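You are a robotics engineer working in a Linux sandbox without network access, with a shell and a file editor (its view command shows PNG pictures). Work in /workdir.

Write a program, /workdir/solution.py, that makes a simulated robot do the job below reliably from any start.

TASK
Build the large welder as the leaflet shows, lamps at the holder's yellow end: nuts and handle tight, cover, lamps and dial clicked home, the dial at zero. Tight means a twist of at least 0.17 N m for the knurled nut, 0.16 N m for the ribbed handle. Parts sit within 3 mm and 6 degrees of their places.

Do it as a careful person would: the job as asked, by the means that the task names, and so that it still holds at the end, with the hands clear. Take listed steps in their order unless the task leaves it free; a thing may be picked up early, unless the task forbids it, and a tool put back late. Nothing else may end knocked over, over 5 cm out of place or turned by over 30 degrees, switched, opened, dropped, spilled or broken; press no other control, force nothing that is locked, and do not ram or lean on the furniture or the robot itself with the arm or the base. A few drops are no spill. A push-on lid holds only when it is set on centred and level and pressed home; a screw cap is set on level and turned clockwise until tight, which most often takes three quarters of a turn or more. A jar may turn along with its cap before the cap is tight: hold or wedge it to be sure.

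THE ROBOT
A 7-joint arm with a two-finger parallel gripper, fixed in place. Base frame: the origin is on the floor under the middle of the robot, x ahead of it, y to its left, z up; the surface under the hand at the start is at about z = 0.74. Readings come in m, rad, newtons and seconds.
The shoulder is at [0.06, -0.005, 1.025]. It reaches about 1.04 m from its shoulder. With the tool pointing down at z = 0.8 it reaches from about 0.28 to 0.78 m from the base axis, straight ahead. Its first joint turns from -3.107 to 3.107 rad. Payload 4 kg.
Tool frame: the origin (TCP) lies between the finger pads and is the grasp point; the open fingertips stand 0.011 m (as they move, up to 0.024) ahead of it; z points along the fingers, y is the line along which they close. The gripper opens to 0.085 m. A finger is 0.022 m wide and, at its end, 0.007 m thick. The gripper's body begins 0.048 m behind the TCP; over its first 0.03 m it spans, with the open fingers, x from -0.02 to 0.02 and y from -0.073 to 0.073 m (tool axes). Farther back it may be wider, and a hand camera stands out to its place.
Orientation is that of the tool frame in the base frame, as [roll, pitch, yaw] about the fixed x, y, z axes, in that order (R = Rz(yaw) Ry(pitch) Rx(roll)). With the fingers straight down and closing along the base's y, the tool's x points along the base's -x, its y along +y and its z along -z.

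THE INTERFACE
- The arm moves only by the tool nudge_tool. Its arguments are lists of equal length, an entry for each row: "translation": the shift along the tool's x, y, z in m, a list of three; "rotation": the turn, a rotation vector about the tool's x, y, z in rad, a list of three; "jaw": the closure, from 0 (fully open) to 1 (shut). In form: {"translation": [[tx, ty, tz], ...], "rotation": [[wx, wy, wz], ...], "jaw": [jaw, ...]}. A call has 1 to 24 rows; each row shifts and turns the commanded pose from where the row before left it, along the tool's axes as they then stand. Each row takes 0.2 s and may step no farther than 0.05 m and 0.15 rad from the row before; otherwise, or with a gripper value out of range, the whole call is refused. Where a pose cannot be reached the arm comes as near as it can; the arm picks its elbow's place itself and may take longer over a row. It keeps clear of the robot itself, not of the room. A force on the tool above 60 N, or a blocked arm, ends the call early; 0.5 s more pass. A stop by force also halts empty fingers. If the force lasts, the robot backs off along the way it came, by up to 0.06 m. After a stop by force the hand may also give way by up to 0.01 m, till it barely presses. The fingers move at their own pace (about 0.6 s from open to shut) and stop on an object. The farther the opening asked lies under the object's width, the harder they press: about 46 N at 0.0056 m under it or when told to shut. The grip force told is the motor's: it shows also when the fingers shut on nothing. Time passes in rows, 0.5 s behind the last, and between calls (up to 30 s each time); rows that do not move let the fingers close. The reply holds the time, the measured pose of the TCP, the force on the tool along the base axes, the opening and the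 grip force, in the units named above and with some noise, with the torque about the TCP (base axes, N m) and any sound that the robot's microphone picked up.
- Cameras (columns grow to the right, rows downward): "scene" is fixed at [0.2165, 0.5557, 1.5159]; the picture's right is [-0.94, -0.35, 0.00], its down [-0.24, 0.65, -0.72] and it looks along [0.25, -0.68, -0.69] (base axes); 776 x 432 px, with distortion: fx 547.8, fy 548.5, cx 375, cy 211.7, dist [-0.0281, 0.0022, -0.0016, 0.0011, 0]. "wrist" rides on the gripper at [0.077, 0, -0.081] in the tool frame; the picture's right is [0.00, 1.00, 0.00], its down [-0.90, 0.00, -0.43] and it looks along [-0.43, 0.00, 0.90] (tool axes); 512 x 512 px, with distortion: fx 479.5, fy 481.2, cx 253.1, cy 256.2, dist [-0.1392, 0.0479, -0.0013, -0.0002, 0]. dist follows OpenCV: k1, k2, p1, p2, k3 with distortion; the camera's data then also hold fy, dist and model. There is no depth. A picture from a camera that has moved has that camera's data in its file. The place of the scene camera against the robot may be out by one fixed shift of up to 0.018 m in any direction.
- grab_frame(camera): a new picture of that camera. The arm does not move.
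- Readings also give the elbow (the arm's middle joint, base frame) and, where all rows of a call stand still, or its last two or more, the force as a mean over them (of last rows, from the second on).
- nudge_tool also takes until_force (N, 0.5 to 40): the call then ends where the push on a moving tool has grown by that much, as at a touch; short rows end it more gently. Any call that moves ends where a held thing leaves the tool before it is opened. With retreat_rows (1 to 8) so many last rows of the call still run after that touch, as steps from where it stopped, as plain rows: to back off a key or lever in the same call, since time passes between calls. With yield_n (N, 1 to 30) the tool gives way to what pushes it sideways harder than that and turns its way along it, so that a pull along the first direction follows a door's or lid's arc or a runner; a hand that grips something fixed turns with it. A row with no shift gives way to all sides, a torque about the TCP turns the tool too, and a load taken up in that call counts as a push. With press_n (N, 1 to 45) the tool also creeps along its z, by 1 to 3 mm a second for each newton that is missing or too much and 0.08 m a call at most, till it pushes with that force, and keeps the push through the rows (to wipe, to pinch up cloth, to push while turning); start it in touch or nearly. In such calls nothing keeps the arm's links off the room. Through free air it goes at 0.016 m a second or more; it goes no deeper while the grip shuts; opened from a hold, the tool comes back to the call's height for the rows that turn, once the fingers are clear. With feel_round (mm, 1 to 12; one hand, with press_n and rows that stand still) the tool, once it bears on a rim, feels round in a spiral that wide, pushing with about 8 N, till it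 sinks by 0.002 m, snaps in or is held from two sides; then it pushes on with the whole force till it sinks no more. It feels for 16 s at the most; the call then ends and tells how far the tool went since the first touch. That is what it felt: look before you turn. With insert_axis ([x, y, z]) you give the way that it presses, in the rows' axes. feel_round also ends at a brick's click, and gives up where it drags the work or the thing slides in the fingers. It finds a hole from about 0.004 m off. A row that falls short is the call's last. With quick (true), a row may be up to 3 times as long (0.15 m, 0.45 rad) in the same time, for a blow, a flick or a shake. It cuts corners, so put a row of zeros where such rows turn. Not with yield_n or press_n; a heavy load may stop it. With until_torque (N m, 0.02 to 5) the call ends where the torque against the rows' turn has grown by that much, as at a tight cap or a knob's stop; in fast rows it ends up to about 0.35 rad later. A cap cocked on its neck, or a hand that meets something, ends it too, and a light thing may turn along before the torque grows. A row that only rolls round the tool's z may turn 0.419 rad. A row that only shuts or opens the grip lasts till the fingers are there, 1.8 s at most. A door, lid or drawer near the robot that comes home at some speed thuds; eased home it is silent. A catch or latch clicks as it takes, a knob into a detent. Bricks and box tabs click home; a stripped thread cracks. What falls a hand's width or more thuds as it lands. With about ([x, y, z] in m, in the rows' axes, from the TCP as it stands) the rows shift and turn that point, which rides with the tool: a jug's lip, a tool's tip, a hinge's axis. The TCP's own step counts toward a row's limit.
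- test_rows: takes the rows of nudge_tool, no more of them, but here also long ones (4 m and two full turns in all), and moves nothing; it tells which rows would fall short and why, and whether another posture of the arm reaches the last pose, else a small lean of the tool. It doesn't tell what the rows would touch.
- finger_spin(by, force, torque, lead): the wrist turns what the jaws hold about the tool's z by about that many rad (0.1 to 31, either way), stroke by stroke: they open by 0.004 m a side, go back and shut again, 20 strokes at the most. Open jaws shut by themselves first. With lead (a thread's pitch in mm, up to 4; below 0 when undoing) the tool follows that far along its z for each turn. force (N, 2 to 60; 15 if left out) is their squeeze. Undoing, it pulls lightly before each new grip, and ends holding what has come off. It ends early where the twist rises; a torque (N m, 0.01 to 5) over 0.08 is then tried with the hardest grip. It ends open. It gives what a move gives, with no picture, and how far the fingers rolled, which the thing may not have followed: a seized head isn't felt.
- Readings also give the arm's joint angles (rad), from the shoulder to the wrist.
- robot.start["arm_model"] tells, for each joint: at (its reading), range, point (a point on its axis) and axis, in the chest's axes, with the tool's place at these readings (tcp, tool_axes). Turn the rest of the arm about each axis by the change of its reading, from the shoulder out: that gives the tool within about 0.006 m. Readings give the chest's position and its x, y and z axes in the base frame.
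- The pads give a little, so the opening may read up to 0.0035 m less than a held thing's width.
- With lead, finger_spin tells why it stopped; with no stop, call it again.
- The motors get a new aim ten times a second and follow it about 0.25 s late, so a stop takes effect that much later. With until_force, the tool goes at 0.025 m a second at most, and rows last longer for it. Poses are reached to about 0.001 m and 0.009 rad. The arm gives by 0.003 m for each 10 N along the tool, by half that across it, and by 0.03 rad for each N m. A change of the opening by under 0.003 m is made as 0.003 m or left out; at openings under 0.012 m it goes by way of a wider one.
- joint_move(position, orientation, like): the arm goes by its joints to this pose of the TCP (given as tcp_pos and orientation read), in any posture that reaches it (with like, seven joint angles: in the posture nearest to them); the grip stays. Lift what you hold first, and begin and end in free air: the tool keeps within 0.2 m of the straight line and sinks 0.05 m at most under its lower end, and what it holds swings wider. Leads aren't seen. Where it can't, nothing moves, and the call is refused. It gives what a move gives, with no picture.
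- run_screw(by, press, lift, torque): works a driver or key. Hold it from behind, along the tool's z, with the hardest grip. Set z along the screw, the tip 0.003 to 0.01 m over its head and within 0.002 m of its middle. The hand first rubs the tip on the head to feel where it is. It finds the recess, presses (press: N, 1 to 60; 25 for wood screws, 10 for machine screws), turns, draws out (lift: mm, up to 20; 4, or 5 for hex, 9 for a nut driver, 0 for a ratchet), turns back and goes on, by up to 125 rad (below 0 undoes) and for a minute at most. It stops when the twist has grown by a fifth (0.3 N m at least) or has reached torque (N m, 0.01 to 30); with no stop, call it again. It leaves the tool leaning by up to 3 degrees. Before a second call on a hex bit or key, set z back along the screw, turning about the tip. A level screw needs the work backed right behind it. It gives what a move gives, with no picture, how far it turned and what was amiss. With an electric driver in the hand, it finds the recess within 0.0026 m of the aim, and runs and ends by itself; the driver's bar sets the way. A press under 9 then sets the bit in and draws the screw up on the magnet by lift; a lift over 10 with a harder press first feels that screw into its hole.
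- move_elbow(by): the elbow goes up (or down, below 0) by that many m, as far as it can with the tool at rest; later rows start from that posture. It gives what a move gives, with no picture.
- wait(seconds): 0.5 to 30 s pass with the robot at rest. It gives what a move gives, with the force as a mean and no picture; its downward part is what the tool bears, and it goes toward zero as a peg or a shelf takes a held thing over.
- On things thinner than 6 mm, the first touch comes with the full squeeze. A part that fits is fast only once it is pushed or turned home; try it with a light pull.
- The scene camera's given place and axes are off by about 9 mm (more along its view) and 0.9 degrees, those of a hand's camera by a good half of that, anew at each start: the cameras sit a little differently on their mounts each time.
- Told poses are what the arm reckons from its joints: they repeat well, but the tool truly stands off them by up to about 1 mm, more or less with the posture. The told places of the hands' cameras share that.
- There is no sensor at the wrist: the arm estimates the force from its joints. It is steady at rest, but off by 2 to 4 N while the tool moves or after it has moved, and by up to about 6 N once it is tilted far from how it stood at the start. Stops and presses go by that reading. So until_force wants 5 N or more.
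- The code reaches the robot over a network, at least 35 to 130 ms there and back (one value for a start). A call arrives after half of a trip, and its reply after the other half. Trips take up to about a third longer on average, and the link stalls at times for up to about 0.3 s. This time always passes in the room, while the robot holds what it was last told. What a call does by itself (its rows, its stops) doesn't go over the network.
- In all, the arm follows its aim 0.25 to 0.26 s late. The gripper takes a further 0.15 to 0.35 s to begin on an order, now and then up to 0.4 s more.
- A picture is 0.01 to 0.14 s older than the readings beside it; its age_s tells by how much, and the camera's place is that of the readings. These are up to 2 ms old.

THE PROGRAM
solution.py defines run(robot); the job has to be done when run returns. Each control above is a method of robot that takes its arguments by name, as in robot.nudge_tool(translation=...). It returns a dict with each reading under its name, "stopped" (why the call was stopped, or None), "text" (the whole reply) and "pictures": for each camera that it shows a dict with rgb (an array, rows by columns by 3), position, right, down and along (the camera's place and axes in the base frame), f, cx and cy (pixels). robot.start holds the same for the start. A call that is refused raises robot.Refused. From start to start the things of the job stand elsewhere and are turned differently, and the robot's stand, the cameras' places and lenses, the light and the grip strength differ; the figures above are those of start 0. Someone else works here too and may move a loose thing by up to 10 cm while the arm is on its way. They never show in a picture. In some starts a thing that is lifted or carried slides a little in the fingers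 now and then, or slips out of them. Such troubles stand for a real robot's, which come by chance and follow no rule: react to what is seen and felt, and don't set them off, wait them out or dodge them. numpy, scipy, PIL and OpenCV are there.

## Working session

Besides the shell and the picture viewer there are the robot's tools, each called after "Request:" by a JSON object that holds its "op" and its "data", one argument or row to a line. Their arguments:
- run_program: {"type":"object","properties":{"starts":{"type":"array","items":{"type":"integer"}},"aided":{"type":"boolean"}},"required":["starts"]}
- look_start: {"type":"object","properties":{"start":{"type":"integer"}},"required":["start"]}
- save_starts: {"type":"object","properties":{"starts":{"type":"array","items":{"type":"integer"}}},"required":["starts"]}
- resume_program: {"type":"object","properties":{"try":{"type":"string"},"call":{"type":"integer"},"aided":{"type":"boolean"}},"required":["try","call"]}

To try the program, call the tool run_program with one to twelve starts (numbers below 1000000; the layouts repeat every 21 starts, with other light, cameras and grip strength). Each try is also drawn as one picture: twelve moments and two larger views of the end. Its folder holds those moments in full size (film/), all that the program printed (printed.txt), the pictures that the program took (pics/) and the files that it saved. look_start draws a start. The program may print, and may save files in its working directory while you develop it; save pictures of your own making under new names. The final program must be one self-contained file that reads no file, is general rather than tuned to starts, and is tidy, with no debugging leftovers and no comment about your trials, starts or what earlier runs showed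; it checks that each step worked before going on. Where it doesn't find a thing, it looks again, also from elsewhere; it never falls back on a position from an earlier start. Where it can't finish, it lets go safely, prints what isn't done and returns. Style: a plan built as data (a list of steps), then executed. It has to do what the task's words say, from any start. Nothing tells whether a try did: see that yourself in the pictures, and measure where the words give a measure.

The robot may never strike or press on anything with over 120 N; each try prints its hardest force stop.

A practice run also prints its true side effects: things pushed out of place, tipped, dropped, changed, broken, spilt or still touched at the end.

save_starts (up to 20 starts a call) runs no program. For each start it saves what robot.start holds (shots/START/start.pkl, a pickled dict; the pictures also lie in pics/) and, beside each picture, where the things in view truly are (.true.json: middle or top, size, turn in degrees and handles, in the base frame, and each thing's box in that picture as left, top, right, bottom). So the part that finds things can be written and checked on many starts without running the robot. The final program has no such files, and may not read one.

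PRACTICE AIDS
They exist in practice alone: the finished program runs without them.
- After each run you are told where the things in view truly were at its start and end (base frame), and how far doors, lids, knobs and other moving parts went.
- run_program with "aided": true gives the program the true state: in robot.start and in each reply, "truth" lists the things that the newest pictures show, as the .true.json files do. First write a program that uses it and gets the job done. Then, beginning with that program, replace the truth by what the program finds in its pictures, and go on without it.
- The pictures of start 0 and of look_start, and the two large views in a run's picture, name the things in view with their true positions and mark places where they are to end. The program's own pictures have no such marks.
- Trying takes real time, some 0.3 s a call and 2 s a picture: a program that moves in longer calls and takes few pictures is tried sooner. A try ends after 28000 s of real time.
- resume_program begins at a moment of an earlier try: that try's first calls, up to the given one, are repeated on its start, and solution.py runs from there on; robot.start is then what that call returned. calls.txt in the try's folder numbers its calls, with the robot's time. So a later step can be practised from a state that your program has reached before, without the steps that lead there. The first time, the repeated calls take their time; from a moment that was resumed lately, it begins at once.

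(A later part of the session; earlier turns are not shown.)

```bash
cd /workdir; cat src/p3_arm.py
```

```text
# ---------------------------------------------------------------- the arm

SHOULDER = np.array([0.06, 0.0, 1.025])
UPPER, FORE, HAND = 0.4208, 0.3143, 0.3095
OPEN = 0.085
FLIP = turn(PI * X)
JOINT_LOW, JOINT_HIGH = np.array([[-2.6, -0.6, -1, 0.12, -2.6, -1.4, -2.9], [2.6, 2.1, 1, 2.5, 2.6, 2.04, 2.9]])
RESERVE = np.array([0.1, 0.1, 0, 0.14, 0.1, 0.08, 0.17])


class Trouble(Exception):
    """Something that the present attempt can't get past."""


def joints_for(tool, reserve=RESERVE, like=np.zeros(7)):
    """Joint angles with the elbow straight up, or None where they come too near their limits.
    The wrist may bend either way; the one nearer to like is taken."""
    wrist = tool[:3, 3] - HAND * tool[:3, 2] - SHOULDER
    bend = (wrist @ wrist - UPPER ** 2 - FORE ** 2) / (2 * UPPER * FORE)
    if abs(bend) >= 1:
        return None
    base, elbow = heading(wrist), np.arccos(bend)
    lift = np.arctan2(norm(wrist[:2]), wrist[2]) - np.arctan2(FORE * np.sin(elbow), UPPER + FORE * bend)
    M = turn(-(lift + elbow) * Y) @ turn(-base * Z) @ tool
    roll, pitch, spin = -heading(M[:, 2]), np.arccos(np.clip(M[2, 2], -1, 1)), np.arctan2(M[2, 1], M[2, 0])
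    ways = np.array([[base, lift, 0, elbow, roll, pitch, spin],
                     [base, lift, 0, elbow, wrap(roll + PI), -pitch, wrap(spin + PI)]])
    ways = ways[((ways >= JOINT_LOW + reserve) & (ways <= JOINT_HIGH - reserve)).all(1) & (True, abs(roll) > 2.1)]
    return min(ways, key=lambda joints: abs(joints - like)[4:].sum(), default=None)


def tool_for(q):
    return (pose(SHOULDER) @ turn(q[0] * Z) @ turn(q[1] * Y) @ pose(UPPER * Z) @ turn(q[3] * Y) @ pose(FORE * Z)
            @ turn(-q[4] * Z) @ turn(q[5] * Y) @ pose(HAND * Z) @ turn((PI - q[6]) * Z))


def between(A, B, share):
    return pose(A[:3, 3] + share * (B - A)[:3, 3], (A @ turn(share * rotvec(inv(A) @ B)))[:3, :3])


def straight(A, B, step):
    distance, angle = apart(A, B)
    count = max(1, int(np.ceil(max(distance / step, angle / min(0.14, 8 * step)))))
    return [between(A, B, (k + 1) / count) for k in range(count)]


def raised(T, height):
    return pose(height * Z) @ T


def backed(tool, distance):
    return tool @ pose(-distance * Z)


def gazing(target, yaw, tilt, distance):
    """The tool pose that centres target in the picture, the camera leaning out on the side yaw."""
    return pose(target) @ turn(yaw * Z) @ turn(tilt * Y) @ FLIP @ turn(PI / 2 * Z) @ pose(-distance * Z) @ inv(CAMERA)


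def within_reach(tool):
    """The pose, or one shifted as little as needed toward the middle of the arm's range."""
    way = outward(heading(tool[:3, 3] - SHOULDER))
    for shift in sorted(0.015 * np.arange(-20, 10), key=abs):
        if joints_for(pose(shift * way) @ tool, RESERVE * (shift != 0)) is not None:
            return pose(shift * way) @ tool
    return tool


class Arm:
    """The robot's controls, in terms of poses in the base frame. Rows are relative to the pose
    last commanded, so that is kept track of as aim."""

    def __init__(self, robot):
        self.robot, self.reading = robot, robot.start
        self.aim, self.aim_known = self.tool, False
        self.opening, self.clicked = min(OPEN, self.width), False

    @property
    def tool(self):
        return pose(self.reading["tcp_pos"], Rotation.from_euler("xyz", self.reading["orientation"]).as_matrix())

    @property
    def width(self):
        return self.reading["gripper_width"]

    @property
    def joints(self):
        return np.array(self.reading["joint angles"])

    @property
    def force(self):
        return np.array(self.reading["wrist_force"])

    @property
    def stopped(self):
        return self.reading["stopped"] or ""

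    @property
    def fell_short(self):
        return "out of reach" in self.reading["text"]

    @property
    def cramped(self):
        """Whether a joint has come to its end, or the wrist has rolled over on passing its straight posture."""
        roll, pitch = self.joints[4:6]
        return self.fell_short or abs(pitch) > 0.3 and abs(roll) > (2.7 if pitch > 0 else 1.8)

    def read(self, reply):
        self.reading = reply
        self.clicked |= any(sound in str(reply.get("heard")) for sound in ("snap", "click"))

    def call(self, control, **arguments):
        """Runs a control that moves the tool in its own way."""
        self.read(getattr(self.robot, control)(**arguments))
        self.aim, self.aim_known = self.tool, False

    def follow(self, poses, **options):
        """Moves through the poses, a row for each; False if it was stopped on the way."""
        for first in range(0, len(poses), 24):
            chain = [self.aim] + poses[first:first + 24]
            steps = [inv(a) @ b for a, b in itertools.pairwise(chain)]
            self.read(self.robot.nudge_tool(
                translation=[step[:3, 3].tolist() for step in steps],
                rotation=[rotvec(step).tolist() for step in steps],
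                jaw=[float(1 - self.opening / OPEN)] * len(steps), **options))
            self.aim = chain[-1]
            if self.stopped or self.fell_short:
                "as was asked" in self.stopped or log("  STOP", self.stopped[:70], off(self.tool, self.aim), self.force)  #DEV
                passed = [T for a, b in itertools.pairwise(chain) for T in straight(a, b, 0.0005)]
                passed = [self.tool] if self.fell_short else passed
                self.aim = min(passed, key=lambda T: apart(T, self.tool) @ np.array([1, 0.1]))
                self.aim_known = False
                return False
        return True

    def move(self, goal, step=0.01, rest=0, **options):
        return self.follow(straight(self.aim, goal, step) + [goal] * rest, **options)

    def push(self, force, rows=2, **options):
        """Presses straight down, where the tool stands."""
        attitude = self.aim[:3, :3]
        self.follow([self.aim] * rows, press_n=force, insert_axis=(-attitude[2]).tolist(), **options)
        self.aim, self.aim_known = pose(self.tool[:3, 3], attitude), False

    def come_to_rest(self):
        """In free air: waits till the tool stands, and draws aim toward where it does."""
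        before = self.aim
        for _ in range(4):
            if apart(self.tool, before) @ np.array([1, 0.1]) < 0.002:
                break
            before = self.tool
            self.follow([self.aim] * 2)
        self.aim, self.aim_known = between(self.aim, self.tool, 0.4 if self.aim_known else 0.9), True

    def set_jaws(self, opening):
        self.opening = float(np.clip(opening, 0, OPEN))
        self.follow([self.aim] * 2)

    def swing(self, goal):
        """Goes to a pose by the joints, into the posture with the elbow up; False if refused."""
        try:
            self.call("joint_move", position=goal[:3, 3].tolist(), like=joints_for(goal, 0).tolist(),
                      orientation=Rotation.from_matrix(goal[:3, :3]).as_euler("xyz").tolist())
        except self.robot.Refused as refusal:
            log("refused", refusal)  #DEV
            return False
        if apart(self.tool, goal)[0] < 0.003:
            self.aim, self.aim_known = goal, True
        return True

    def unwind(self):
        """Up from the work, and from any posture to the one with the elbow up and the camera facing outward."""
        for _ in range(6):
            if self.aim[2, 3] < 1.05:
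                self.move(within_reach(raised(self.aim, 1.1 - self.aim[2, 3])), 0.04)
        side = heading(self.tool[:3, 3] - SHOULDER)
        home = tool_for([side, 0.1, 0, 1.6, 0, PI - 1.7, 0])
        log("  UNWIND", self.joints)  #DEV
        for _ in range(4):
            if self.swing(home) and abs(self.joints[2]) < 0.4 and not self.cramped:
                return
            self.move(pose(tool_for([side, 0, 0, 1.65, 0, PI - 1.65, 0])[:3, 3], self.aim[:3, :3]), 0.04)
            self.call("move_elbow", by=0.2)
        raise Trouble("the arm can't get into its working posture")


# ---------------------------------------------------------------- keeping clear

@dataclass
class Grip:
    """The tool's pose in a part's frame, the part's width, and the opening that passes it.
    A rough grip closes askew, so that the part turns in it."""
    tool: np.ndarray
    width: float
    opening: float
    rough: bool = False


def hand_at(tool, width):
    return [Thing(kind, tool) for kind in (jaws(round(width, 3), BULK), PALM, WRIST)]


def headroom(movers):
    """Height of the lowest point of these things above the bench."""
    return min((mover.shape.wires @ mover.pose[2, :3]).min() + mover.pose[2, 3] for mover in movers) - TABLE


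def clearance(movers, things, enough):
    for mover, thing in itertools.product(movers, things):
        if enough > 0 and norm(mover.centre - thing.centre) < mover.shape.radius + thing.shape.radius + enough:
            enough = gap(mover, thing, enough)
    return enough


def route(start, posture, goal, width, things, load=None):
    """Rows from start (joints at posture) to goal that keep clear, as low as may be and slower near things.
    load is a thing in the hand, its pose given in the tool frame."""
    def room(tool):
        movers = hand_at(tool, width) + ([Thing(load.kind, tool @ load.pose)] if load else [])
        return clearance(movers, things, min(0.05, headroom(movers)))

    ends = [(end, min(room(end), 0.02)) for end in (start, goal)]

    def leg(A, qa, B, qb, widening):
        plumb = norm((A - B)[:2, 3]) < 0.1 and apart(A, B)[1] < 0.05
        by_joints = qa is not None and qb is not None and max(abs(qb - qa)) > 0.45 and not plumb
        rows, share = [A], 0.0

        def at(t):
            return tool_for(qa + t * (qb - qa)) if by_joints else between(A, B, t)

        while share < 1:
            free = room(rows[-1])
            if free < min(0.02, *(0.6 * own + widening * apart(rows[-1], end)[0] - 0.002 for end, own in ends)):
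                return None
            distance, angle = apart(at(share), at(share + 0.01))
            pace = np.clip(0.008 + 0.8 * free, 0.008, 0.046)
            share = min(1, share + 0.01 / max(distance / pace, angle / min(0.135, 5 * pace), 1e-6))
            rows += straight(rows[-1], at(share), 0.049)
        return rows[1:]

    top, final = max(start[2, 3], goal[2, 3]), joints_for(goal, like=posture / 2)
    final = posture if final is None else final
    for widening, rise in itertools.product((0.15, 0.02), (None, 0, 0.03, 0.06, 0.1, 0.15, 0.2, 0.26)):
        stops = [] if rise is None else [within_reach(raised(T, top + rise - T[2, 3])) for T in (start, goal)]
        if any(joints_for(stop, 0) is None for stop in stops):
            continue
        rows, chain = [], [start, *stops, goal]
        joints = [joints_for(T, 0, posture if 2 * k < len(chain) else final) for k, T in enumerate(chain)]
        for (A, qa), (B, qb) in itertools.pairwise(zip(chain, joints)):
            piece = leg(A, qa, B, qb, widening) if max(apart(A, B)) > 1e-5 else []
            if piece is None:
                break
            rows += piece
        else:
            return rows
    return None


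def spun(T, count):
    return [T @ turn(2 * PI * k / count * Z) for k in range(count)]


def lean_of(tool):
    return np.degrees(np.arccos(np.clip(-tool[2, 2], -1, 1)))


def closings(part):
    """Lines along which the pads can close on a part: frame (y along the line), width, cost."""
    kind = part.kind
    height, _, *widths = np.array(kind.hold) * MM
    height = max(height - 0.007, 0.002) if part.pose[2, 2] < -0.5 else height
    frames = spun(pose(height * Z), 1 if kind.same == 0 else 24 if kind.alike > 4 else 2 * len(widths))
    lines = [(frame, widths[k % len(widths)], 0.5 * (k % len(widths))) for k, frame in enumerate(frames)]
    length = kind.shape.high[0 if kind.same else slice(None), 2].max()
    if length < (0.075 if kind.same else 0.03) and abs(part.pose[2, 2]) < 0.5:
        lines += [(pose(length / 2 * Z) @ turn(side * PI / 2 * X), length, 1.5) for side in SIDES]
    if kind.shape.radius > 0.06 and abs(part.pose[2, 0]) > 0.5:
        upper = pose((0.045 * np.sign(part.pose[2, 0]), 0, min(height, 0.045)))
        lines += [(frame, widths[0], 3) for frame in spun(upper, 2)]
    return lines


def stances(part, line):
    """Poses that the part may be taken in, with their costs: a round one is the same all
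    round, and another rocks into line with slightly slanting pads."""
    if part.kind.same == 0:
        return [(T, 0) for T in spun(part.pose, 24)]
    return [(part.pose @ line @ turn(rock * X) @ inv(line), 30 * abs(rock)) for rock in (0, 0.1, -0.1, 0.2, -0.2)]


def lump(part):
    """The upright cylinder that encloses the part as it lies."""
    points = place(part.pose, part.shape.wires) / MM
    (x, y), radius = cv2.minEnclosingCircle(np.float32(points[:, :2]))
    low, height = points[:, 2].min(), np.ptp(points[:, 2])
    middle = np.median(points[:, 2]) - low
    kind = Kind("lump", Shape(rod(radius, 0, height, BLACK)), same=0, hold=(middle, 6, 2 * radius))
    return Thing(kind, pose(np.array([x, y, low]) * MM))


def plan_carry(part, goals, things, start, stroke=0.03, most_lean=60):
    """The best way to take the part and bring it to one of the goal poses, which it enters from
    stroke above. Gives the tool's pose for taking it, the grip and the goal; or None."""
    deepest, here, rooms = part.kind.hold[1] * MM, joints_for(start), {}

    def reachable(poses, base, limit, slant=0.28):
        for T, cost in poses:
            tool = T @ base
            lean = lean_of(tool)
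            joints = joints_for(tool) if lean < limit + 3 and abs(tool[2, 1]) < slant else None
            if joints is not None:
                strain = 0.2 * abs(joints[6]) + max(0, abs(joints[6]) - 1.5) + 3 * max(0, 0.6 - joints[3]) + 3 * abs(tool[2, 1])
                yield T, joints, cost + strain + lean / 25 + (lean / 45) ** 2

    def room(tool, grip, lift):
        key = (tool.tobytes(), grip.opening)
        if key not in rooms:
            free = 0.006 if headroom(hand_at(tool, grip.width)[:2]) > 0.001 else -1
            for stance, width in [(tool, grip.opening), (tool, grip.width),
                                  *[(backed(tool, d), grip.opening) for d in (0.015, 0.03, 0.045)],
                                  *[(raised(tool, d), grip.width) for d in (lift / 2, lift)]]:
                if free > 0.0008:
                    free = clearance(hand_at(stance, width), things, free) if joints_for(stance) is not None else -1
            for height, start in itertools.product((0.06, 0.1, 0.14), (tool, backed(tool, 0.045))):
                if free > 0.0008:
                    free = clearance(hand_at(raised(start, height), grip.opening), things, free + height / 30) - height / 30
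            way_out = free > 0.0008 and joints_for(within_reach(raised(backed(tool, 0.045), 0.1)), 0) is not None
            rooms[key] = free if way_out else -1
        return rooms[key]

    def embraces(grip):
        key = grip.tool.tobytes()
        if key not in rooms:
            rooms[key] = clearance(hand_at(grip.tool, grip.width + 0.007), [Thing(part.kind, np.eye(4))], 0.002) > 0.001
        return rooms[key]

    options = []
    for (frame, width, extra), tilt in itertools.product(closings(part), np.radians(np.arange(-180, 180, 15))):
        base = frame @ turn(tilt * Y) @ FLIP @ pose(-tip_ahead(width) * Z)
        takes = list(reachable(stances(part, frame), base, 62, 0.55))
        gives = list(reachable([(goal, 0) for goal in goals], base, most_lean)) if takes else []
        for (T, qt, taking), (goal, qg, giving) in itertools.product(takes, gives):
            travel = 0.25 * norm(qg - qt) + (0 if here is None else 0.1 * norm(qt - here))
            options.append((extra + taking + giving + travel, base, width, T, goal))
    pads = sorted((2 * (1 - depth / deepest) + 120 * abs(aside) + 1.0 * (play < 0.01), depth, aside, play)
                  for depth in np.linspace(deepest, 2.5 * MM, 5) for aside in (0, 0.004, -0.004, 0.007, -0.007)
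                  for play in (0.012, 0.006) if depth > 0.5 * abs(aside))
    best, lowest = None, np.inf
    for cost, base, width, T, goal in sorted(options, key=lambda option: option[0]):
        for extra, depth, aside, play in pads:
            if cost + extra >= lowest or len(rooms) > 6000:
                break
            grip = Grip(base @ pose((aside, 0, depth)), width, min(OPEN, width + play))
            taking = room(T @ grip.tool, grip, 0.03) if embraces(grip) else -1
            giving = room(goal @ grip.tool, grip, stroke) if taking > 0.0008 else -1
            total = cost + extra + 500 * (0.006 - taking) + 300 * max(0, 0.003 - giving)
            if giving > 0.0008 and total < lowest:
                best, lowest = (T @ grip.tool, grip, goal), total
    return best


def plan_rake(part, toward, things):
    """A stroke of the closed fingertips along the bench that pushes the part roughly toward
    a place. Gives the tool's pose at its start and the stroke's shift; or None."""
    def free(tool, others):
        return joints_for(tool) is not None and clearance(hand_at(tool, 0), others, 0.004) >= 0.004

    facing = pose(part.centre) @ turn(heading(part.centre - SHOULDER) * Z)
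    for aside, lean in itertools.product((0, 0.5, -0.5, 1, -1, 1.5, -1.5), (0, 0.3, -0.3, 0.55, 0.7, -0.7, 0.85, 1, 1.1)):
        shift = 0.07 * outward(heading(toward - part.centre) + aside)
        over = backed(facing @ turn(-lean * Y) @ FLIP, tip_ahead(0))
        starts = [pose((0.003 - headroom(hand_at(over, 0))) * Z - share * shift) @ over for share in np.arange(0.1, 1.5, 0.05)]
        start = next((T for T in starts if clearance(hand_at(T, 0), [part], 0.005) >= 0.005), None)
        if (start is not None and all(free(raised(start, height), [part, *things]) for height in (0, 0.03, 0.06))
                and all(free(pose(share * shift) @ start, things) for share in (0.25, 0.5, 0.75, 1))
                and all(clearance([Thing(part.kind, pose(share * shift) @ part.pose)], things, 1) > 0.01 * share for share in (0.3, 0.6, 1))):
            return start, shift
    return None
```

```bash
cd /workdir; cat src/p2_see.py
```

```text
# ---------------------------------------------------------------- pictures

CAMERA = pose((0.0769, 0, -0.0813)) @ turn(-0.4446 * Y) @ turn(PI / 2 * Z)  # in the tool frame
SIZE, FOCAL = 544, 480.0
LENS = np.array([[FOCAL, 0, (SIZE - 1) / 2], [0, FOCAL, (SIZE - 1) / 2], [0, 0, 1]])

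# Colours as (brightness, red less green, blue less green) in logarithms, relative to the
# bench top: label, mean, spread, weight.
PALETTE = (
    (BENCH, (-0.1, 0.0, 0.0), (0.2, 0.012, 0.02), 10),
    (BENCH, (-0.55, 0.005, -0.01), (0.2, 0.02, 0.035), 2),
    (BLUE, (-0.85, -0.5, 0.95), (0.35, 0.18, 0.2), 2),
    (GOLD, (-0.35, 0.14, -0.65), (0.35, 0.06, 0.25), 1),
    (GREEN, (-0.85, -1.7, -0.72), (0.35, 0.7, 0.18), 2),
    (RED, (-0.65, 1.15, 0.27), (0.3, 0.35, 0.1), 1),
    (BLACK, (-0.78, -0.1, 0.22), (0.22, 0.022, 0.04), 1),
    (BLACK, (-1.55, -0.02, 0.07), (0.35, 0.06, 0.09), 2),
    (WHITE, (0.4, -0.075, 0.135), (0.13, 0.016, 0.024), 0.5),
    (WHITE, (-0.08, -0.042, 0.088), (0.2, 0.018, 0.03), 0.5),
    (GREY, (0.2, -0.11, 0.21), (0.26, 0.02, 0.026), 1),
    (WOOD, (-0.27, 0.13, -0.11), (0.14, 0.025, 0.035), 0.5),
    (WOOD, (-1.0, 0.16, -0.12), (0.25, 0.035, 0.045), 0.5),
)

# How well a pixel's label (column) suits a model's colour (row).
SUITS = np.eye(len(COLOURS), dtype=np.float32)
SUITS[WHITE, [GREY, BENCH]] = 0.5, 0.3
SUITS[GREY, WHITE] = 0.7
SUITS[GLEAM, [GREY, WHITE]] = 1
SUITS[SHINY, [GREY, WHITE, BLACK, BENCH, GOLD]] = 1, 1, 0.8, 0.7, 0.5
SUITS[HOLE, [BLACK, BENCH, WOOD]] = 1, 0.5, 0.5
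SUITS[PAPER, [WHITE, GREY, BLACK, BLUE, GREEN, RED, GOLD]] = 1, 1, 0.6, 0.6, 0.6, 0.6, 0.6


def tones(rgb):
    light = np.log(cv2.GaussianBlur(rgb.astype(np.float32), (0, 0), 0.7) + 8)
    return cv2.transform(light, np.array([[1 / 3, 1 / 3, 1 / 3], [1, -1, 0], [0, -1, 1]]))


def bench_tone(rgb):
    """The colour of the bench top, which fills most of a picture of the work."""
    tone = tones(rgb)[::4, ::4].reshape(-1, 3)
    tan = (tone[:, 0] > 4) & (abs(tone[:, 1] - 0.14) < 0.16) & (abs(tone[:, 2] + 0.25) < 0.18)
    return np.median(tone[tan] if tan.any() else tone, axis=0)


def classify(rgb, bench):
    tone = cv2.split(tones(rgb) - bench)
    best = np.full(rgb.shape[:2], np.inf, np.float32)
    labels = np.zeros(rgb.shape[:2], np.uint8)
    for label, mean, width, weight in PALETTE:
        misfit = sum(np.square((t - m) / w) for t, m, w in zip(tone, mean, width))
        cost = (misfit + 6) * float(np.prod(width) / weight) ** 0.22
        labels[cost < best] = label
        best = np.minimum(best, cost)
    return labels


def camera_pose(picture):
    axes = np.c_[picture["right"], picture["down"], picture["along"]]
    return pose(picture["position"], Rotation.from_matrix(axes).as_matrix())


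def lens_of(picture):
    matrix = [[picture["f"], 0, picture["cx"]], [0, picture.get("fy", picture["f"]), picture["cy"]], [0, 0, 1]]
    return np.array(matrix, float), np.array(picture.get("dist", [0] * 5), float)


class View:
    """A picture of the hand camera with its distortion taken out."""

    def __init__(self, picture, tool, width, bench, mount):
        maps = cv2.initUndistortRectifyMap(*lens_of(picture), None, LENS, (SIZE, SIZE), cv2.CV_32FC1)
        rows, columns = picture["rgb"].shape[:2]
        self.rgb = cv2.remap(picture["rgb"], *maps, cv2.INTER_CUBIC, borderMode=cv2.BORDER_REPLICATE)
        self.inside = (maps[0] > 2) & (maps[0] < columns - 3) & (maps[1] > 2) & (maps[1] < rows - 3)
        self.labels = classify(self.rgb, bench)
        self.tool, self.width, self.told = tool, width, tool @ CAMERA
        self.fingers = Thing(jaws(width, PADS), tool)
        self.remount(mount)

    def remount(self, mount):
        self.pose = self.told @ mount
        self.eye = self.pose[:3, 3]
        self.open = self.inside.copy()
        hand = Thing(jaws(self.width, SHADE), self.tool)
        for low, high in zip(hand.shape.low, hand.shape.high):
            outline = cv2.convexHull(np.rint(self.project(place(hand.pose, grid(*zip(low, high))))).astype(np.int32))
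            cv2.fillConvexPoly(self.open.view(np.uint8), outline, 0)
        self.free = self.open.copy()

    def project(self, points):
        local = (points - self.eye) @ self.pose[:3, :3]
        return FOCAL * local[..., :2] / np.maximum(local[..., 2:], 0.01) + LENS[:2, 2]

    def rays(self, pixels):
        return np.c_[(pixels - LENS[:2, 2]) / FOCAL, np.ones(len(pixels))] @ self.pose[:3, :3].T

    def shows(self, points, mask=None):
        pixels = np.rint(self.project(points)).astype(int)
        u, v = np.clip(pixels, 0, SIZE - 1).T
        return (self.open if mask is None else mask)[v, u] & (pixels[:, 0] == u) & (pixels[:, 1] == v)

    def draw(self, thing, others=(), cells=48):
        """The thing's colours on a window of the picture (-1 beside it, -2 where others show
        there, -3 where they hide it), and that window."""
        outline = self.project(place(thing.pose, thing.shape.corners))
        low, high = np.clip(outline.min(0), 0, SIZE), np.clip(outline.max(0), 0, SIZE)
        step = max(1, round(np.sqrt(np.prod(high - low)) / cells))
        low, high = np.clip([low - 3 * step - 3, high + 3 * step + 3], 0, SIZE).astype(int)
        columns, rows = (np.arange(a, b, step) for a, b in zip(low, high))
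        rays = self.rays(grid(rows, columns)[:, ::-1])
        depth, solid = thing.cast(self.eye, rays)
        colours = np.where(depth < np.inf, thing.shape.colour[solid], -1)
        for other in others:
            colours = np.where(other.cast(self.eye, rays)[0] < depth, -2 - (depth < np.inf), colours)
        return colours.reshape(len(rows), len(columns)), np.s_[low[1]:high[1]:step, low[0]:high[0]:step]

    def explain(self, thing):
        """Takes the pixels that a known thing accounts for out of further searches."""
        colours, (rows, columns) = self.draw(thing, cells=110)
        window = np.s_[rows.start:rows.stop, columns.start:columns.stop]
        labels = self.labels[window]
        for colour in np.unique(colours[colours >= 0]):
            area = cv2.resize(np.uint8(colours == colour), None, fx=rows.step, fy=rows.step,
                              interpolation=cv2.INTER_NEAREST)
            area = cv2.dilate(area, np.ones((rows.step + 4,) * 2, np.uint8))[:labels.shape[0], :labels.shape[1]]
            self.free[window] &= ~((area > 0) & (SUITS[colour, labels] > 0) & (labels != BENCH))


# ---------------------------------------------------------------- fitting models to pictures

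LEAST_SCORE = 0.3


def edge_terms(thing, view, blur, others=()):
    """Matches the thing's visible edges with the picture's, within about blur pixels. Gives
    the edge points, pixels moved per metre moved, offsets in pixels and weights."""
    eye = place(inv(thing.pose), view.eye)
    points, tangents = thing.shape.edges(eye)
    world = place(thing.pose, points)
    keep = np.flatnonzero(view.shows(world, view.inside if thing is view.fingers else None))
    for cover in (thing, *others):
        if len(keep):
            keep = keep[cover.cast(view.eye, world[keep] - view.eye, 0.15 * MM)[0] > 0.999]
    if not len(keep):
        return np.zeros((0, 3)), np.zeros((0, 3)), np.zeros(0), np.zeros(0)
    world, sight = world[keep], world[keep] - view.eye
    across = np.cross(sight, tangents[keep] @ thing.pose[:3, :3].T)
    normal = across @ view.pose[:3, :2]
    length = norm(normal, axis=1, keepdims=True) + 1e-9
    slopes = FOCAL * across / length / (sight @ view.pose[:3, 2:3])
    steps = np.arange(-2.5 * blur - 1.5, 2.5 * blur + 1.6, 0.5)
    probes = np.float32(view.project(world)[:, None] + (normal / length)[:, None] * steps[:, None])
    profile = np.float32(cv2.remap(view.rgb, probes[..., 0], probes[..., 1], cv2.INTER_CUBIC))
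    contrast = norm(profile[:, 3:] - profile[:, :-3], axis=2) / ((profile[:, 3:] + profile[:, :-3]).mean(2) + 60)
    before, here, after = contrast[:, :-2], contrast[:, 1:-1], contrast[:, 2:]
    peak = (here > before) & (here >= after)
    offsets = steps[1:-4] + 0.75 + 0.25 * (after - before) / np.where(peak, 2 * here - before - after, 1)
    votes = peak * here ** 2 / (here ** 2 + 0.07 ** 2) * np.exp(-0.5 * (offsets / blur) ** 2)
    total = votes.sum(1)
    weights = total / (total + 0.15) * np.minimum(1, 3 * length[:, 0] / norm(sight, axis=1))
    return world, slopes, (votes * offsets).sum(1) / (total + 1e-9), weights


def jacobian(points, slopes, centre):
    return np.c_[slopes, np.cross(points - centre, slopes)]


def slide(thing, rise=0.0):
    """Freedom of a thing at rest: likely twists (rows), in the base frame."""
    spins = thing.kind.same != 0 or abs(thing.pose[2, 2]) < 0.9
    tips = 0.06 * thing.fallen
    return np.diag([0.01, 0.01, max(rise, tips / 30), tips, tips, 0.2 * spins])


def fit(thing, views, freedom=None, others=(), blurs=(4, 3, 2, 1.5, 1, 0.8, 0.8)):
    """A copy of the thing, moved within its freedom till its edges lie on those seen."""
    freedom = slide(thing) if freedom is None else freedom
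    moved, amounts = Thing(thing.kind, thing.pose), np.zeros(len(freedom))
    for blur in blurs:
        stiffness, pull = np.eye(len(freedom)), -amounts
        for view in views:
            points, slopes, offsets, weights = edge_terms(moved, view, blur, others)
            J = jacobian(points, slopes, moved.centre) @ freedom.T
            stiffness = stiffness + (J.T * weights) @ J / blur ** 2
            pull = pull + J.T @ (weights * offsets) / blur ** 2
        amounts = amounts + np.linalg.solve(stiffness, pull) * (1.4 if blur > 1 else 1)
        moved.pose = twisted(thing.pose, amounts @ freedom, thing.centre)
    return moved


def edge_score(thing, views, others=()):
    """The share of the thing's visible edges that the pictures bear out."""
    weights = np.concatenate([edge_terms(thing, view, 0.8, others)[3] for view in views])
    return weights.sum() / (len(weights) + 5)


def colour_score(thing, views, others=()):
    """How well the thing's colours fill its outline, and how far they end there."""
    (counts, hits), margin, spill, total = np.zeros((2, len(COLOURS))), 1.0, 0.0, 1.0
    for view in views:
        colours, window = view.draw(thing, others)
        labels, free, within = view.labels[window], view.free[window], colours >= 0
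        if not within.any():
            continue
        total += ((within + 0.5 * (colours == -3)) * view.open[window]).sum()
        counts += np.bincount(colours[within & free], minlength=len(COLOURS))
        hits += np.bincount(colours[within & free], SUITS[colours, labels][within & free], len(COLOURS))
        near, far = (cv2.dilate(np.uint8(within), np.ones((k, k), np.uint8)) > 0 for k in (3, 7))
        margin += (far & ~near & view.open[window]).sum()
        spill += (far & ~near & free & (colours == -1) & (labels != BENCH)).sum()
    weights = np.sqrt(counts) * np.where(np.isin(COLOURS, (SHINY, HOLE)), 0.4, 1)
    filled = (weights * hits / (counts + 1e-9)).sum() / (weights.sum() + 1e-9)
    return filled * (1 - 0.8 * spill / margin) * min(1, 2.5 * counts.sum() / total)


def rate(thing, views, others=()):
    thing.score = 1.15 * colour_score(thing, views, others) * edge_score(thing, views, others) if views else 0.0
    return thing


def merit(thing, views, others=()):
    """The score, with a bonus for yellow where the model has brass: that tells two ends apart."""
    yellows = [np.zeros(10)]
    for view in views * (GOLD in thing.shape.colour and thing.kind.alike > 1):
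        colours, window = view.draw(thing, others, cells=200)
        yellows.append(np.log(view.rgb[window][(colours == GOLD) & view.open[window]] + 8.0) @ (0.5, 0.5, -1) - 0.32)
    return rate(thing, views, others).score + np.clip(np.concatenate(yellows), -0.1, 0.5).mean()


def best_views(thing, views, most=4):
    """The views that show most of the thing, and largest."""
    probes = place(thing.pose, (thing.shape.corners + 2 * thing.shape.centre) / 3)
    worth = [view.shows(probes).mean() ** 2 / norm(view.eye - thing.centre) for view in views]
    return [views[i] for i in np.argsort(worth)[::-1][:most] if worth[i] > 0.3 * max(worth)]


def plan_view(thing):
    """Sample points of a thing at the origin as seen from above, with colours and weights;
    those just outside it expect bare bench."""
    reach = place(thing.pose, thing.shape.corners)[:, :2].max(0)
    step = np.clip(np.sqrt(np.prod(reach)) / 4, 2 * MM, 10 * MM)
    inner = np.vstack([grid(*(spread(-r, r, step) for r in reach)), place(thing.pose, thing.shape.middle[0])[:2]])
    outer = grid(*(spread(-r - 1.2 * step, r + 1.2 * step, step) for r in reach))
    flat = np.vstack([inner, outer])
    depth, solid = thing.cast(np.c_[flat, np.full(len(flat), 2.0)], np.tile(-Z, (len(flat), 1)))
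    hit = depth < np.inf
    top = np.flatnonzero(hit[:len(inner)])
    gaps = norm(flat[:, None] - flat[top], axis=2)
    rim = np.flatnonzero(~hit & (gaps.min(1) > 0.9 * step) & (gaps.min(1) < 1.9 * step))[::2]
    heights = 2.0 - depth[np.r_[top, top[gaps[rim].argmin(1)]]]
    colours = np.r_[thing.shape.colour[solid[top]], np.full(len(rim), BENCH)]
    weights = np.r_[np.full(len(top), 0.62 / len(top)), np.full(len(rim), 0.38 / len(rim))]
    return np.c_[flat[np.r_[top, rim]], heights], colours, weights


def scan(kind, rest, views, low, high, most):
    """The likeliest poses of a kind that rests in this way, its centre between two corners."""
    points, colours, weights = plan_view(Thing(kind, rest))
    cell = max(2 * MM, kind.shape.radius / 40)
    rim = int(kind.shape.radius * 1.5 / cell) + 4
    columns, rows = np.ceil((high - low)[:2] / cell).astype(int)
    size = (columns + 2 * rim, rows + 2 * rim)
    codes = [np.where(view.free, view.labels, len(SUITS) + np.uint8(~view.open)) for view in views]
    layers = {}

    def layer(colour, level):
        if (colour, level) not in layers:
            plane = np.array([[cell, 0, low[0] - rim * cell], [0, cell, low[1] - rim * cell], [0, 0, level * 2 * cell], [0, 0, 1]])
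            neutral = 1.0 if colour == BENCH else 0.33
            votes = np.uint8(100 * np.c_[np.r_[SUITS[colour], 0.2 * neutral, 0], [1] * len(SUITS) + [0.2, 0]])
            sums = np.zeros((size[1], size[0], 2), np.float32)
            for view, code in zip(views, codes):
                seen = cv2.warpPerspective(code, LENS @ (inv(view.pose) @ plane)[:3], size, borderValue=len(votes) - 1,
                                           flags=cv2.INTER_NEAREST | cv2.WARP_INVERSE_MAP)
                sums += cv2.LUT(cv2.merge([seen, seen]), np.resize(votes, (256, 1, 2)))
            layers[colour, level] = (sums[..., 0] + 30 * neutral) / (sums[..., 1] + 30)
        return layers[colour, level]

    period = 2 * PI if abs(rest[2, 2]) < 0.9 else 2 * PI / (kind.same or np.inf)
    best, best_yaw = np.zeros((2, rows, columns), np.float32)
    for yaw in spread(0, period, np.clip(2.2 * cell / kind.shape.radius, 0.05, 0.4)):
        total = np.zeros_like(best)
        shifts = np.rint(place(turn(yaw * Z), points)[:, :2] / cell).astype(int) + rim
        for (i, j), height, colour, weight in zip(shifts, points[:, 2], colours, weights):
            cv2.scaleAdd(layer(colour, round(height / 2 / cell))[j:j + rows, i:i + columns], weight, total, total)
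        best_yaw[total > best] = yaw
        best = np.maximum(best, total)
    found = []
    while len(found) < most and best.max() > 0.5:
        j, i = np.unravel_index(best.argmax(), best.shape)
        found.append(Thing(kind, pose((low[0] + i * cell, low[1] + j * cell, 0)) @ turn(best_yaw[j, i] * Z) @ rest, best[j, i]))
        cv2.circle(best, (int(i), int(j)), int(0.5 * kind.shape.radius / cell), 0, -1)
    return found


def floors(kind, low, high, known, fallen):
    """Heights at which a kind may rest between two corners, each with the corners of its area."""
    levels = [(TABLE + rise, low, high) for rise in ((0, 0.012) if kind.shape.radius < 0.035 else (0,))]
    for thing in known * fallen:
        corners = place(thing.pose, thing.shape.corners)
        area = np.maximum(low, corners.min(0)), np.minimum(high, corners.max(0))
        if thing.pose[2, 2] > 0.99 and thing.shape.radius > 0.06 and min((area[1] - area[0])[:2]) > 0.005:
            widest = np.argsort(-thing.shape.half[:, :2].prod(1))[:1 + (thing.kind is HOLDER)]
            levels += [(thing.pose[2, 3] + top, *area) for top in thing.shape.high[widest, 2]]
    return levels


def search(kinds, views, low, high, known, fallen, least, options=()):
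    """Finds one thing for each entry of kinds, with its centre between two corners. The best
    match is taken first and its pixels are then no longer free for the others."""
    options = list(options)
    for kind in dict.fromkeys(kinds):
        guesses = [guess for floor, *area in floors(kind, low, high, known, fallen) for rest in resting(kind, fallen, floor)
                   for guess in scan(kind, rest, views, *area, kinds.count(kind) + 1 + (floor == TABLE) * (2 + fallen * int(14 * norm(high - low))))]
        for guess in guesses:
            guess.score = colour_score(guess, best_views(guess, views, 2), beside(guess, known, 0.02))
        for guess in sorted(guesses, key=lambda guess: -guess.score)[:8 + 8 * fallen]:
            if guess.score > 0.15:
                seen = settle(guess, views, beside(guess, known))
                options += [seen] * all(not sunk(seen, other) for other in known if other.kind is not RACK)
    wanted, found = list(kinds), []
    while options:
        best = max(options, key=lambda option: option.score - 0.08 * (option.fallen + floats(option, known)))
        if best.score < least:
            break
        found.append(best)
        wanted.remove(best.kind)
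        for view in views:
            view.explain(best)
        options = [option for option in options if option.kind in wanted and not overlap(option, best)]
        for option in beside(best, options, 0.04):
            rate(option, best_views(option, views), beside(option, known + found))
    return found


def beside(thing, things, gap=0.08):
    return [other for other in things if other is not thing and other.distance([thing.centre])[0] < thing.shape.radius + gap]


def floats(thing, others):
    return headroom([thing]) > 0.004 and all(other.cast(thing.centre, -Z[None])[0][0] == np.inf for other in others)


def sunk(thing, other):
    """Whether the other one is in the way of the plumb line through the thing."""
    half = thing.centre[2] - TABLE - headroom([thing])
    return other.cast(thing.centre + (half - 0.001) * Z, -Z[None])[0][0] < 2 * half - 0.006


def overlap(one, other):
    return min(one.distance([other.centre])[0], other.distance([one.centre])[0]) < 0


def variants(thing):
    """The poses that could be taken for this one: turned about z, or end for end."""
    kind, lying = thing.kind, abs(thing.pose[2, 2]) < 0.5
    axis, turns = (Z, 2) if lying else (Y, 2) if 180 in kind.rests else (Z, min(kind.alike, 2 if thing.fallen else 24))
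    return [Thing(kind, twisted(thing.pose, np.r_[0, 0, 0, axis * 2 * PI * k / turns], thing.centre)) for k in range(turns)]


def settle(thing, views, others=(), rise=0.0005):
    """The best fit among a rough pose and its variants."""
    views = best_views(thing, views)
    freedom = slide(thing, 0.004 if len(views) > 1 and thing.shape.radius < 0.035 else rise)
    options = variants(thing)
    if len(options) > 4:
        options = variants(fit(thing, views, freedom, others))
        options = sorted(options, key=lambda option: -colour_score(option, views))[:2]
    worth = partial(merit, views=views, others=others)
    options = sorted((fit(option, views, freedom, others) for option in options), key=worth)[-2:]
    guesses = [option.pose @ pose(shift * MM) for option in options for shift in thing.kind.echoes]
    if thing.fallen and options[-1].score > 0.4:
        guesses += [pose(height * Z) @ options[-1].pose for height in (0.005, 0.01)]
    echoes = [fit(Thing(thing.kind, guess), views, freedom, others) for guess in guesses]
    return max(options + echoes, key=worth) if echoes else options[-1]


LOOSE = np.diag([0.02] * 3 + [0.05] * 3)
LEEWAY = np.r_[0.006, 0.006, 0.01, [0.012] * 3, 0.02, 0.02, 0.001, 1e-4, 1e-4, 0.1]


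def corrected(holder, errors):
    """The camera's mount and the holder, given six errors of each."""
    return twisted(np.eye(4), errors[:6], np.zeros(3)), Thing(HOLDER, twisted(holder.pose, errors[6:], holder.centre), loose=False)


def rough_errors(holder, views):
    """A first guess of those errors, from the holder as each view has it."""
    seen = []
    for view in views:
        for guess in scan(HOLDER, *resting(HOLDER), [view], holder.centre - 0.05, holder.centre + 0.05, 1):
            own = rate(fit(settle(guess, [view]), [view], LOOSE, blurs=(4, 4, 3, 3, 2, 2, 1, 1)), [view])
            if own.score > 0.5:
                seen.append((view, view.project(place(own.pose, own.shape.corners))))

    def misfit(errors):
        mount, moved = corrected(holder, errors)
        local = [place(inv(view.told @ mount) @ moved.pose, moved.shape.corners) for view, _ in seen]
        offsets = [FOCAL * p[:, :2] / p[:, 2:] + LENS[:2, 2] - pixels for p, (_, pixels) in zip(local, seen)]
        return np.r_[np.ravel(offsets), errors / LEEWAY]

    return least_squares(misfit, np.zeros(12), x_scale=LEEWAY, loss="soft_l1").x


def fine_errors(holder, views, errors):
    """Improves the errors by the edges of holder and fingers; also gives how well these then agree."""
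    for blur in (4, 4, 3, 3, 2, 2, 1.5, 1.5, 1, 1, 0.8, 0.8, 0.8):
        mount, moved = corrected(holder, errors)
        stiffness, pull, agreement = np.diag(LEEWAY ** -2.0), -errors / LEEWAY ** 2, 0.0
        for view in views:
            view.remount(mount)
            for thing in (moved, view.fingers):
                points, slopes, offsets, weights = edge_terms(thing, view, blur)
                camera = -jacobian(place(inv(view.pose), points), slopes @ view.pose[:3, :3], 0)
                J = np.c_[camera, (thing is moved) * jacobian(points, slopes, holder.centre)]
                stiffness = stiffness + (J.T * weights) @ J / blur ** 2
                pull = pull + J.T @ (weights * offsets) / blur ** 2
                agreement += weights.sum()
        errors = errors + np.linalg.solve(stiffness, pull) * (1.4 if blur > 1 else 1)
    return errors, agreement


def calibrate(holder, views):
    """Fits the camera's place on the hand and the holder's on the bench together. The fingers
    have several edges side by side, so that is tried with the camera swung a little to each side."""
    best = fine_errors(holder, views, rough_errors(holder, views))
    for reach in (0.004, 0.0025, 0.0015):
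        for x, y, z in reach * np.vstack([np.eye(3), -np.eye(3)]):
            other = fine_errors(holder, views, best[0] + np.r_[x, y, z / 2, y / 0.3, -x / 0.3, [0] * 7])
            other[1] > best[1] + 20 and log("calib", round(best[1]), round(other[1]))  #DEV
            best = max(best, other, key=lambda option: option[1])
    return corrected(holder, best[0])
```

```bash
cd /workdir; cat src/p4_bench.py
```

```text
# ---------------------------------------------------------------- knowing the bench

WORK_LOW, WORK_HIGH = np.array([-0.3, -0.54, 0]), np.array([0.37, 0.54, 0])  # about the holder
SURE_SCORE, GOOD_SCORE = 0.42, 0.5


def blue_spot(picture):
    """Where the largest blue patch of a picture lies on the bench, or None."""
    red, green, blue = picture["rgb"].astype(float).transpose(2, 0, 1)
    mask = (blue > 1.8 * red) & (blue > 1.5 * green) & (blue > 30)
    _, _, stats, middles = cv2.connectedComponentsWithStats(np.uint8(mask))
    camera = camera_pose(picture)
    for index in np.argsort(-stats[1:, 4]) + 1:
        ray = camera[:3, :3] @ inv(lens_of(picture)[0]) @ np.r_[middles[index], 1]
        depth = (TABLE + 0.02 - camera[2, 3]) / ray[2]
        point = camera[:3, 3] + depth * ray
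        if stats[index, 4] * (depth / picture["f"]) ** 2 > 0.002 and 0.3 < norm(point[:2]) < 0.85 and point[0] > 0.3:
            return point
    return None


class Bench:
    """The things on the bench as they are known, and the looking that keeps them known."""

    def __init__(self, arm):
        self.arm, self.things, self.load, self.latest = arm, [], None, None
        self.mount, self.offset, self.tone = np.eye(4), np.zeros(3), None

    def others(self, *left_out):
        return [thing for thing in self.things if thing not in left_out]

    def around(self, thing):
        """The things that may hide part of this one, the one in the hand included."""
        held = [Thing(self.load.kind, self.arm.tool @ self.load.pose)] if self.load else []
        return beside(thing, self.things) + held

    def unload(self, at, score):
        """Notes that the thing in the hand has left it."""
        self.latest, self.load = Thing(self.load.kind, at, score), None
        self.things.append(self.latest)

    def go(self, goal, rest=2):
        """Takes the hand to the goal by a clear way, and the arm out of a cramped posture."""
        arm = self.arm
        for _ in range(3):
            if arm.cramped:
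                arm.unwind()
            rows = route(arm.aim, arm.joints, goal, max(arm.width, arm.opening), self.things, self.load)
            if rows is None:
                raise Trouble("there is no clear way for the hand")
            arrived = arm.follow(rows + [goal] * rest)
            if arm.stopped or not arm.cramped:
                break
        if not arrived:
            raise Trouble("the hand was stopped on its way")
        if rest > 1:
            arm.come_to_rest()

    def photograph(self):
        picture = self.arm.robot.grab_frame(camera="wrist")["pictures"]["wrist"]
        return picture, self.arm.tool, min(OPEN, self.arm.width)

    def develop(self, picture, _, width):
        tool = pose(-self.offset) @ camera_pose(picture) @ inv(CAMERA)
        view = View(picture, tool, width, self.tone, self.mount)
        record(self, picture, view)  #DEV
        return view

    def snap(self):
        return self.develop(*self.photograph())

    def viewpoint(self, target, yaw, tilt, distance, unlike=()):
        """A free pose near the wished one that shows the target, from another side than unlike."""
        blockers = [thing for thing in self.things if 0.012 < thing.distance([target])[0] < 0.2]
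        options = grid((0, 0.5, -0.5, 1.1, -1.1, 1.8, -1.8), np.arange(-0.8, 0.95, 0.1), (1, 1.2, 1.45, 1.8))
        sights = np.array([turn((yaw + aside) * Z)[:3, :3] @ turn(lean * Y)[:3, 2] for aside, lean, _ in options])
        costs = abs(options - (0, tilt, 1)) @ (0.9, 1, 1)
        for view in unlike:
            costs += 8 * np.maximum(0, 0.5 - norm(sights + view.pose[:3, 2], axis=1))
        for aside, lean, scale in options[np.argsort(costs)]:
            tool = gazing(target, yaw + aside, lean, distance * scale)
            if joints_for(tool) is None:
                continue
            camera, hand = tool @ CAMERA, hand_at(tool, self.arm.opening)
            hidden = any(thing.cast(camera[:3, 3], camera[None, :3, 2])[0][0] < distance * scale - 0.02 for thing in blockers)
            if not hidden and clearance(hand, self.things, min(0.025, headroom(hand))) >= 0.025:
                return tool
        raise Trouble("there is no place to look from")

    def look(self, target, yaw, distance, tilts=(-0.05, 0.55)):
        views = []
        for tilt in tilts:
            self.go(self.viewpoint(target, yaw, tilt, distance, views))
            views.append(self.snap())
        return views

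    def sweep(self, middle):
        """Photographs the whole work area from above, row by row."""
        shots = []
        for row, x in enumerate((0.24, 0.03, -0.18)):
            for y in np.linspace(-0.47, 0.47, 6)[::(-1) ** row]:
                target = np.array([middle[0] + x, middle[1] + y, TABLE])
                out = target - SHOULDER
                tilt = np.clip(1.6 * (0.6 - norm(out[:2])), -0.5, 0.3)
                self.go(within_reach(gazing(target, heading(out), tilt, 0.4 / np.cos(tilt))), rest=1)
                shots.append(self.photograph())
        return shots

    def find_holder(self):
        """Roughly where the holder is: from the scene camera, or else from the hand."""
        robot = self.arm.robot
        middle = blue_spot(robot.grab_frame(camera="scene")["pictures"]["scene"])
        for side in (0, -0.6, 0.6):
            if middle is None:
                self.go(gazing(0.55 * outward(side) + TABLE * Z, side, 0.1, 0.45))
                middle = blue_spot(self.photograph()[0])
        if middle is None:
            raise Trouble("the holder isn't to be seen")
        return middle

    def survey(self):
        """Calibrates the hand camera on the holder and finds all the things."""
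        middle = self.find_holder()
        shots = self.sweep(middle)
        for yaw, tilt in ((1.6, 0.5), (0.0, 0.6), (0.0, 0.0), (-1.6, 0.5)):
            self.go(within_reach(gazing(middle, yaw, tilt, 0.28)), rest=3)
            shots.append(self.photograph())
        self.tone = bench_tone(shots[-2][0]["rgb"])
        self.offset = np.median([(camera_pose(picture) @ inv(CAMERA) - tool)[:3, 3] for picture, tool, _ in shots], axis=0)
        views = [self.develop(*shot) for shot in shots]
        guesses = scan(HOLDER, *resting(HOLDER), views[-4:], middle - 0.08, middle + 0.08, 1)
        if not guesses:
            raise Trouble("the holder isn't where it seemed to be")
        holder = max(variants(guesses[0]), key=lambda option: colour_score(option, views[-4:]))
        self.mount, self.holder = calibrate(holder, best_views(holder, views, 9))
        for view in views:
            view.remount(self.mount)
        log("holder", desc(rate(self.holder, views[-4:])), "mount", off(self.mount, np.eye(4)), self.offset * 1000)  #DEV
        self.things = [self.holder]
        self.take_stock(views)

    def sightings(self, thing, views):
        """The views in which nothing hides the top of the thing."""
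        top = thing.centre + 0.9 * (place(thing.pose, thing.shape.corners)[:, 2].max() - thing.centre[2]) * Z
        return [view for view in views if view.shows(top[None])[0]
                and all(other.cast(view.eye, (top - view.eye)[None])[0][0] > 1 for other in self.others(thing))]

    def take_stock(self, views):
        """Finds the things that aren't known, or are no longer in their places, in pictures of the whole work area."""
        for thing in self.things:
            clear = self.sightings(thing, views)
            if thing.loose and clear and settle(thing, clear, beside(thing, self.things)).score < LEAST_SCORE:
                thing.score = 0
        self.things = [thing for thing in self.things if thing.score or not thing.loose]
        for view, thing in itertools.product(views, self.things):
            view.explain(thing)
        area = self.holder.centre + WORK_LOW, self.holder.centre + WORK_HIGH
        rounds = [(group, False, GOOD_SCORE) for group in GROUPS] + [(sum(GROUPS, ()), True, LEAST_SCORE)]
        for group, fallen, least in rounds:
            wanted = [kind for kind in group for _ in range(kind.count - sum(thing.kind is kind for thing in self.things))]
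            found = search(wanted, views, *area, self.things, fallen, least)
            stands = [Thing(STAND, thing.pose @ inv(turn(np.radians(LEAFLET.rests[0]) * Y)))
                      for thing in found if thing.kind is LEAFLET]
            for view, stand in itertools.product(views, stands):
                view.explain(stand)
            self.things += found + stands
        for thing in self.things:
            thing.loose &= bool(thing.kind.hold)
            self.ground(thing)
        log("stock", "; ".join(desc(thing) for thing in self.things))  #DEV

    def ground(self, thing):
        """Sets a loose thing down on what lies under its middle, unless that is the work."""
        if thing.loose:
            origin = thing.centre + (headroom([thing]) + TABLE + 0.008 - thing.centre[2]) * Z
            drops = [other.cast(origin, -Z[None])[0][0] for other in beside(thing, self.things, 0.0)]
            floor = origin[2] - min([drop for drop in drops if drop > 0] + [origin[2] - self.holder.pose[2, 3]])
            rise = floor - TABLE - headroom([thing])
            if abs(rise) < 0.006 and floor < TABLE + 0.04:
                thing.pose = raised(thing.pose, rise)

    def refresh(self, views, part, reach):
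        """Brings a part and the loose things within reach of it up to date. One that isn't found gets score 0."""
        middle, options = part.centre, {}
        near = [thing for thing in self.things if thing.distance([middle])[0] < reach + 0.15]
        for thing in near:
            if thing is part or thing.loose and thing.distance([middle])[0] < reach and self.sightings(thing, views) == views:
                seen = settle(thing, views, beside(thing, self.things))
                log("  seen", desc(seen), off(seen.pose, thing.pose), np.array([100 * rate(fit(v, views), views).score for v in variants(seen)]) if 1 < len(variants(seen)) < 5 else "")  #DEV
                if thing is part or seen.score < GOOD_SCORE:
                    options[thing] = seen
                else:
                    self.adopt(thing, seen)
        for view, thing in itertools.product(views, near):
            if thing not in options:
                view.explain(thing)
        doubtful = not part.score or any(seen.score < GOOD_SCORE for seen in options.values())
        reach = reach + 0.1 if doubtful else 0.015
        found = search([thing.kind for thing in options], views, middle - reach, middle + reach,
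                       self.others(*options), True, SURE_SCORE, options.values())
        for thing in options:
            same = [seen for seen in found if seen.kind is thing.kind]
            seen = min(same, key=lambda seen: norm(seen.centre - thing.centre), default=Thing(thing.kind, thing.pose))
            found = [other for other in found if other is not seen]
            apart(seen.pose, options[thing].pose)[0] > 0.002 and log("  SOUGHT", desc(seen))  #DEV
            self.adopt(thing, seen)

    def adopt(self, thing, seen):
        """Takes over a measured pose; where a thing's ends look alike, they are taken to be as they were."""
        if thing.kind.ends == 2 and thing.pose[:3, 2] @ seen.pose[:3, 2] < -0.5:
            seen.turn_over()
        thing.pose, thing.score = seen.pose, seen.score
        self.ground(thing)

    def locate(self, part, yaw):
        """Measures a part from close by, looking farther round where it isn't in its place."""
        close = 0.15 + 1.2 * part.shape.radius
        for _ in range(5):
            before, distance = part.centre, close if part.score else 0.36
            try:
                views = self.look(before, yaw, distance)
            except Trouble:
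                part.score = 0
                raise
            self.refresh(views, part, 0.06 if part.score else 0.14)
            if part.score and distance == close and norm(part.centre - before) < 0.04:
                return True
            if not part.score and distance != close:
                break
        return False

    def choose(self, kind):
        """The loose part of this kind to take next. While any is missing, the whole bench is searched first."""
        def parts():
            return [thing for thing in self.things if thing.kind is kind and thing.loose]

        if not parts() or any(thing.loose and not thing.score for thing in self.things):
            self.take_stock([self.develop(*shot) for shot in self.sweep(self.holder.centre)])
        if not parts():
            raise Trouble(f"no {kind.name} is to be seen")
        return max(parts(), key=lambda part: (part is self.latest, part.score > SURE_SCORE,
                                              clearance([part], self.others(part), 0.05)))

    def free_spot(self, part):
        """A place on the bench, well within reach, with room round it."""
        spots = self.holder.centre * (1, 1, 0) + grid(np.arange(-0.22, 0.1, 0.02), np.arange(-0.36, 0.37, 0.02), [0])
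        room = np.min([thing.distance(spots + (TABLE + 0.01) * Z) for thing in self.others(part)], axis=0)
        merit = (np.minimum(room, 0.07 + part.shape.radius) - 0.3 * abs(norm(spots, axis=1) - 0.52)
                 - 0.03 * norm(spots - part.centre, axis=1))
        return spots[np.argmax(merit)]
```

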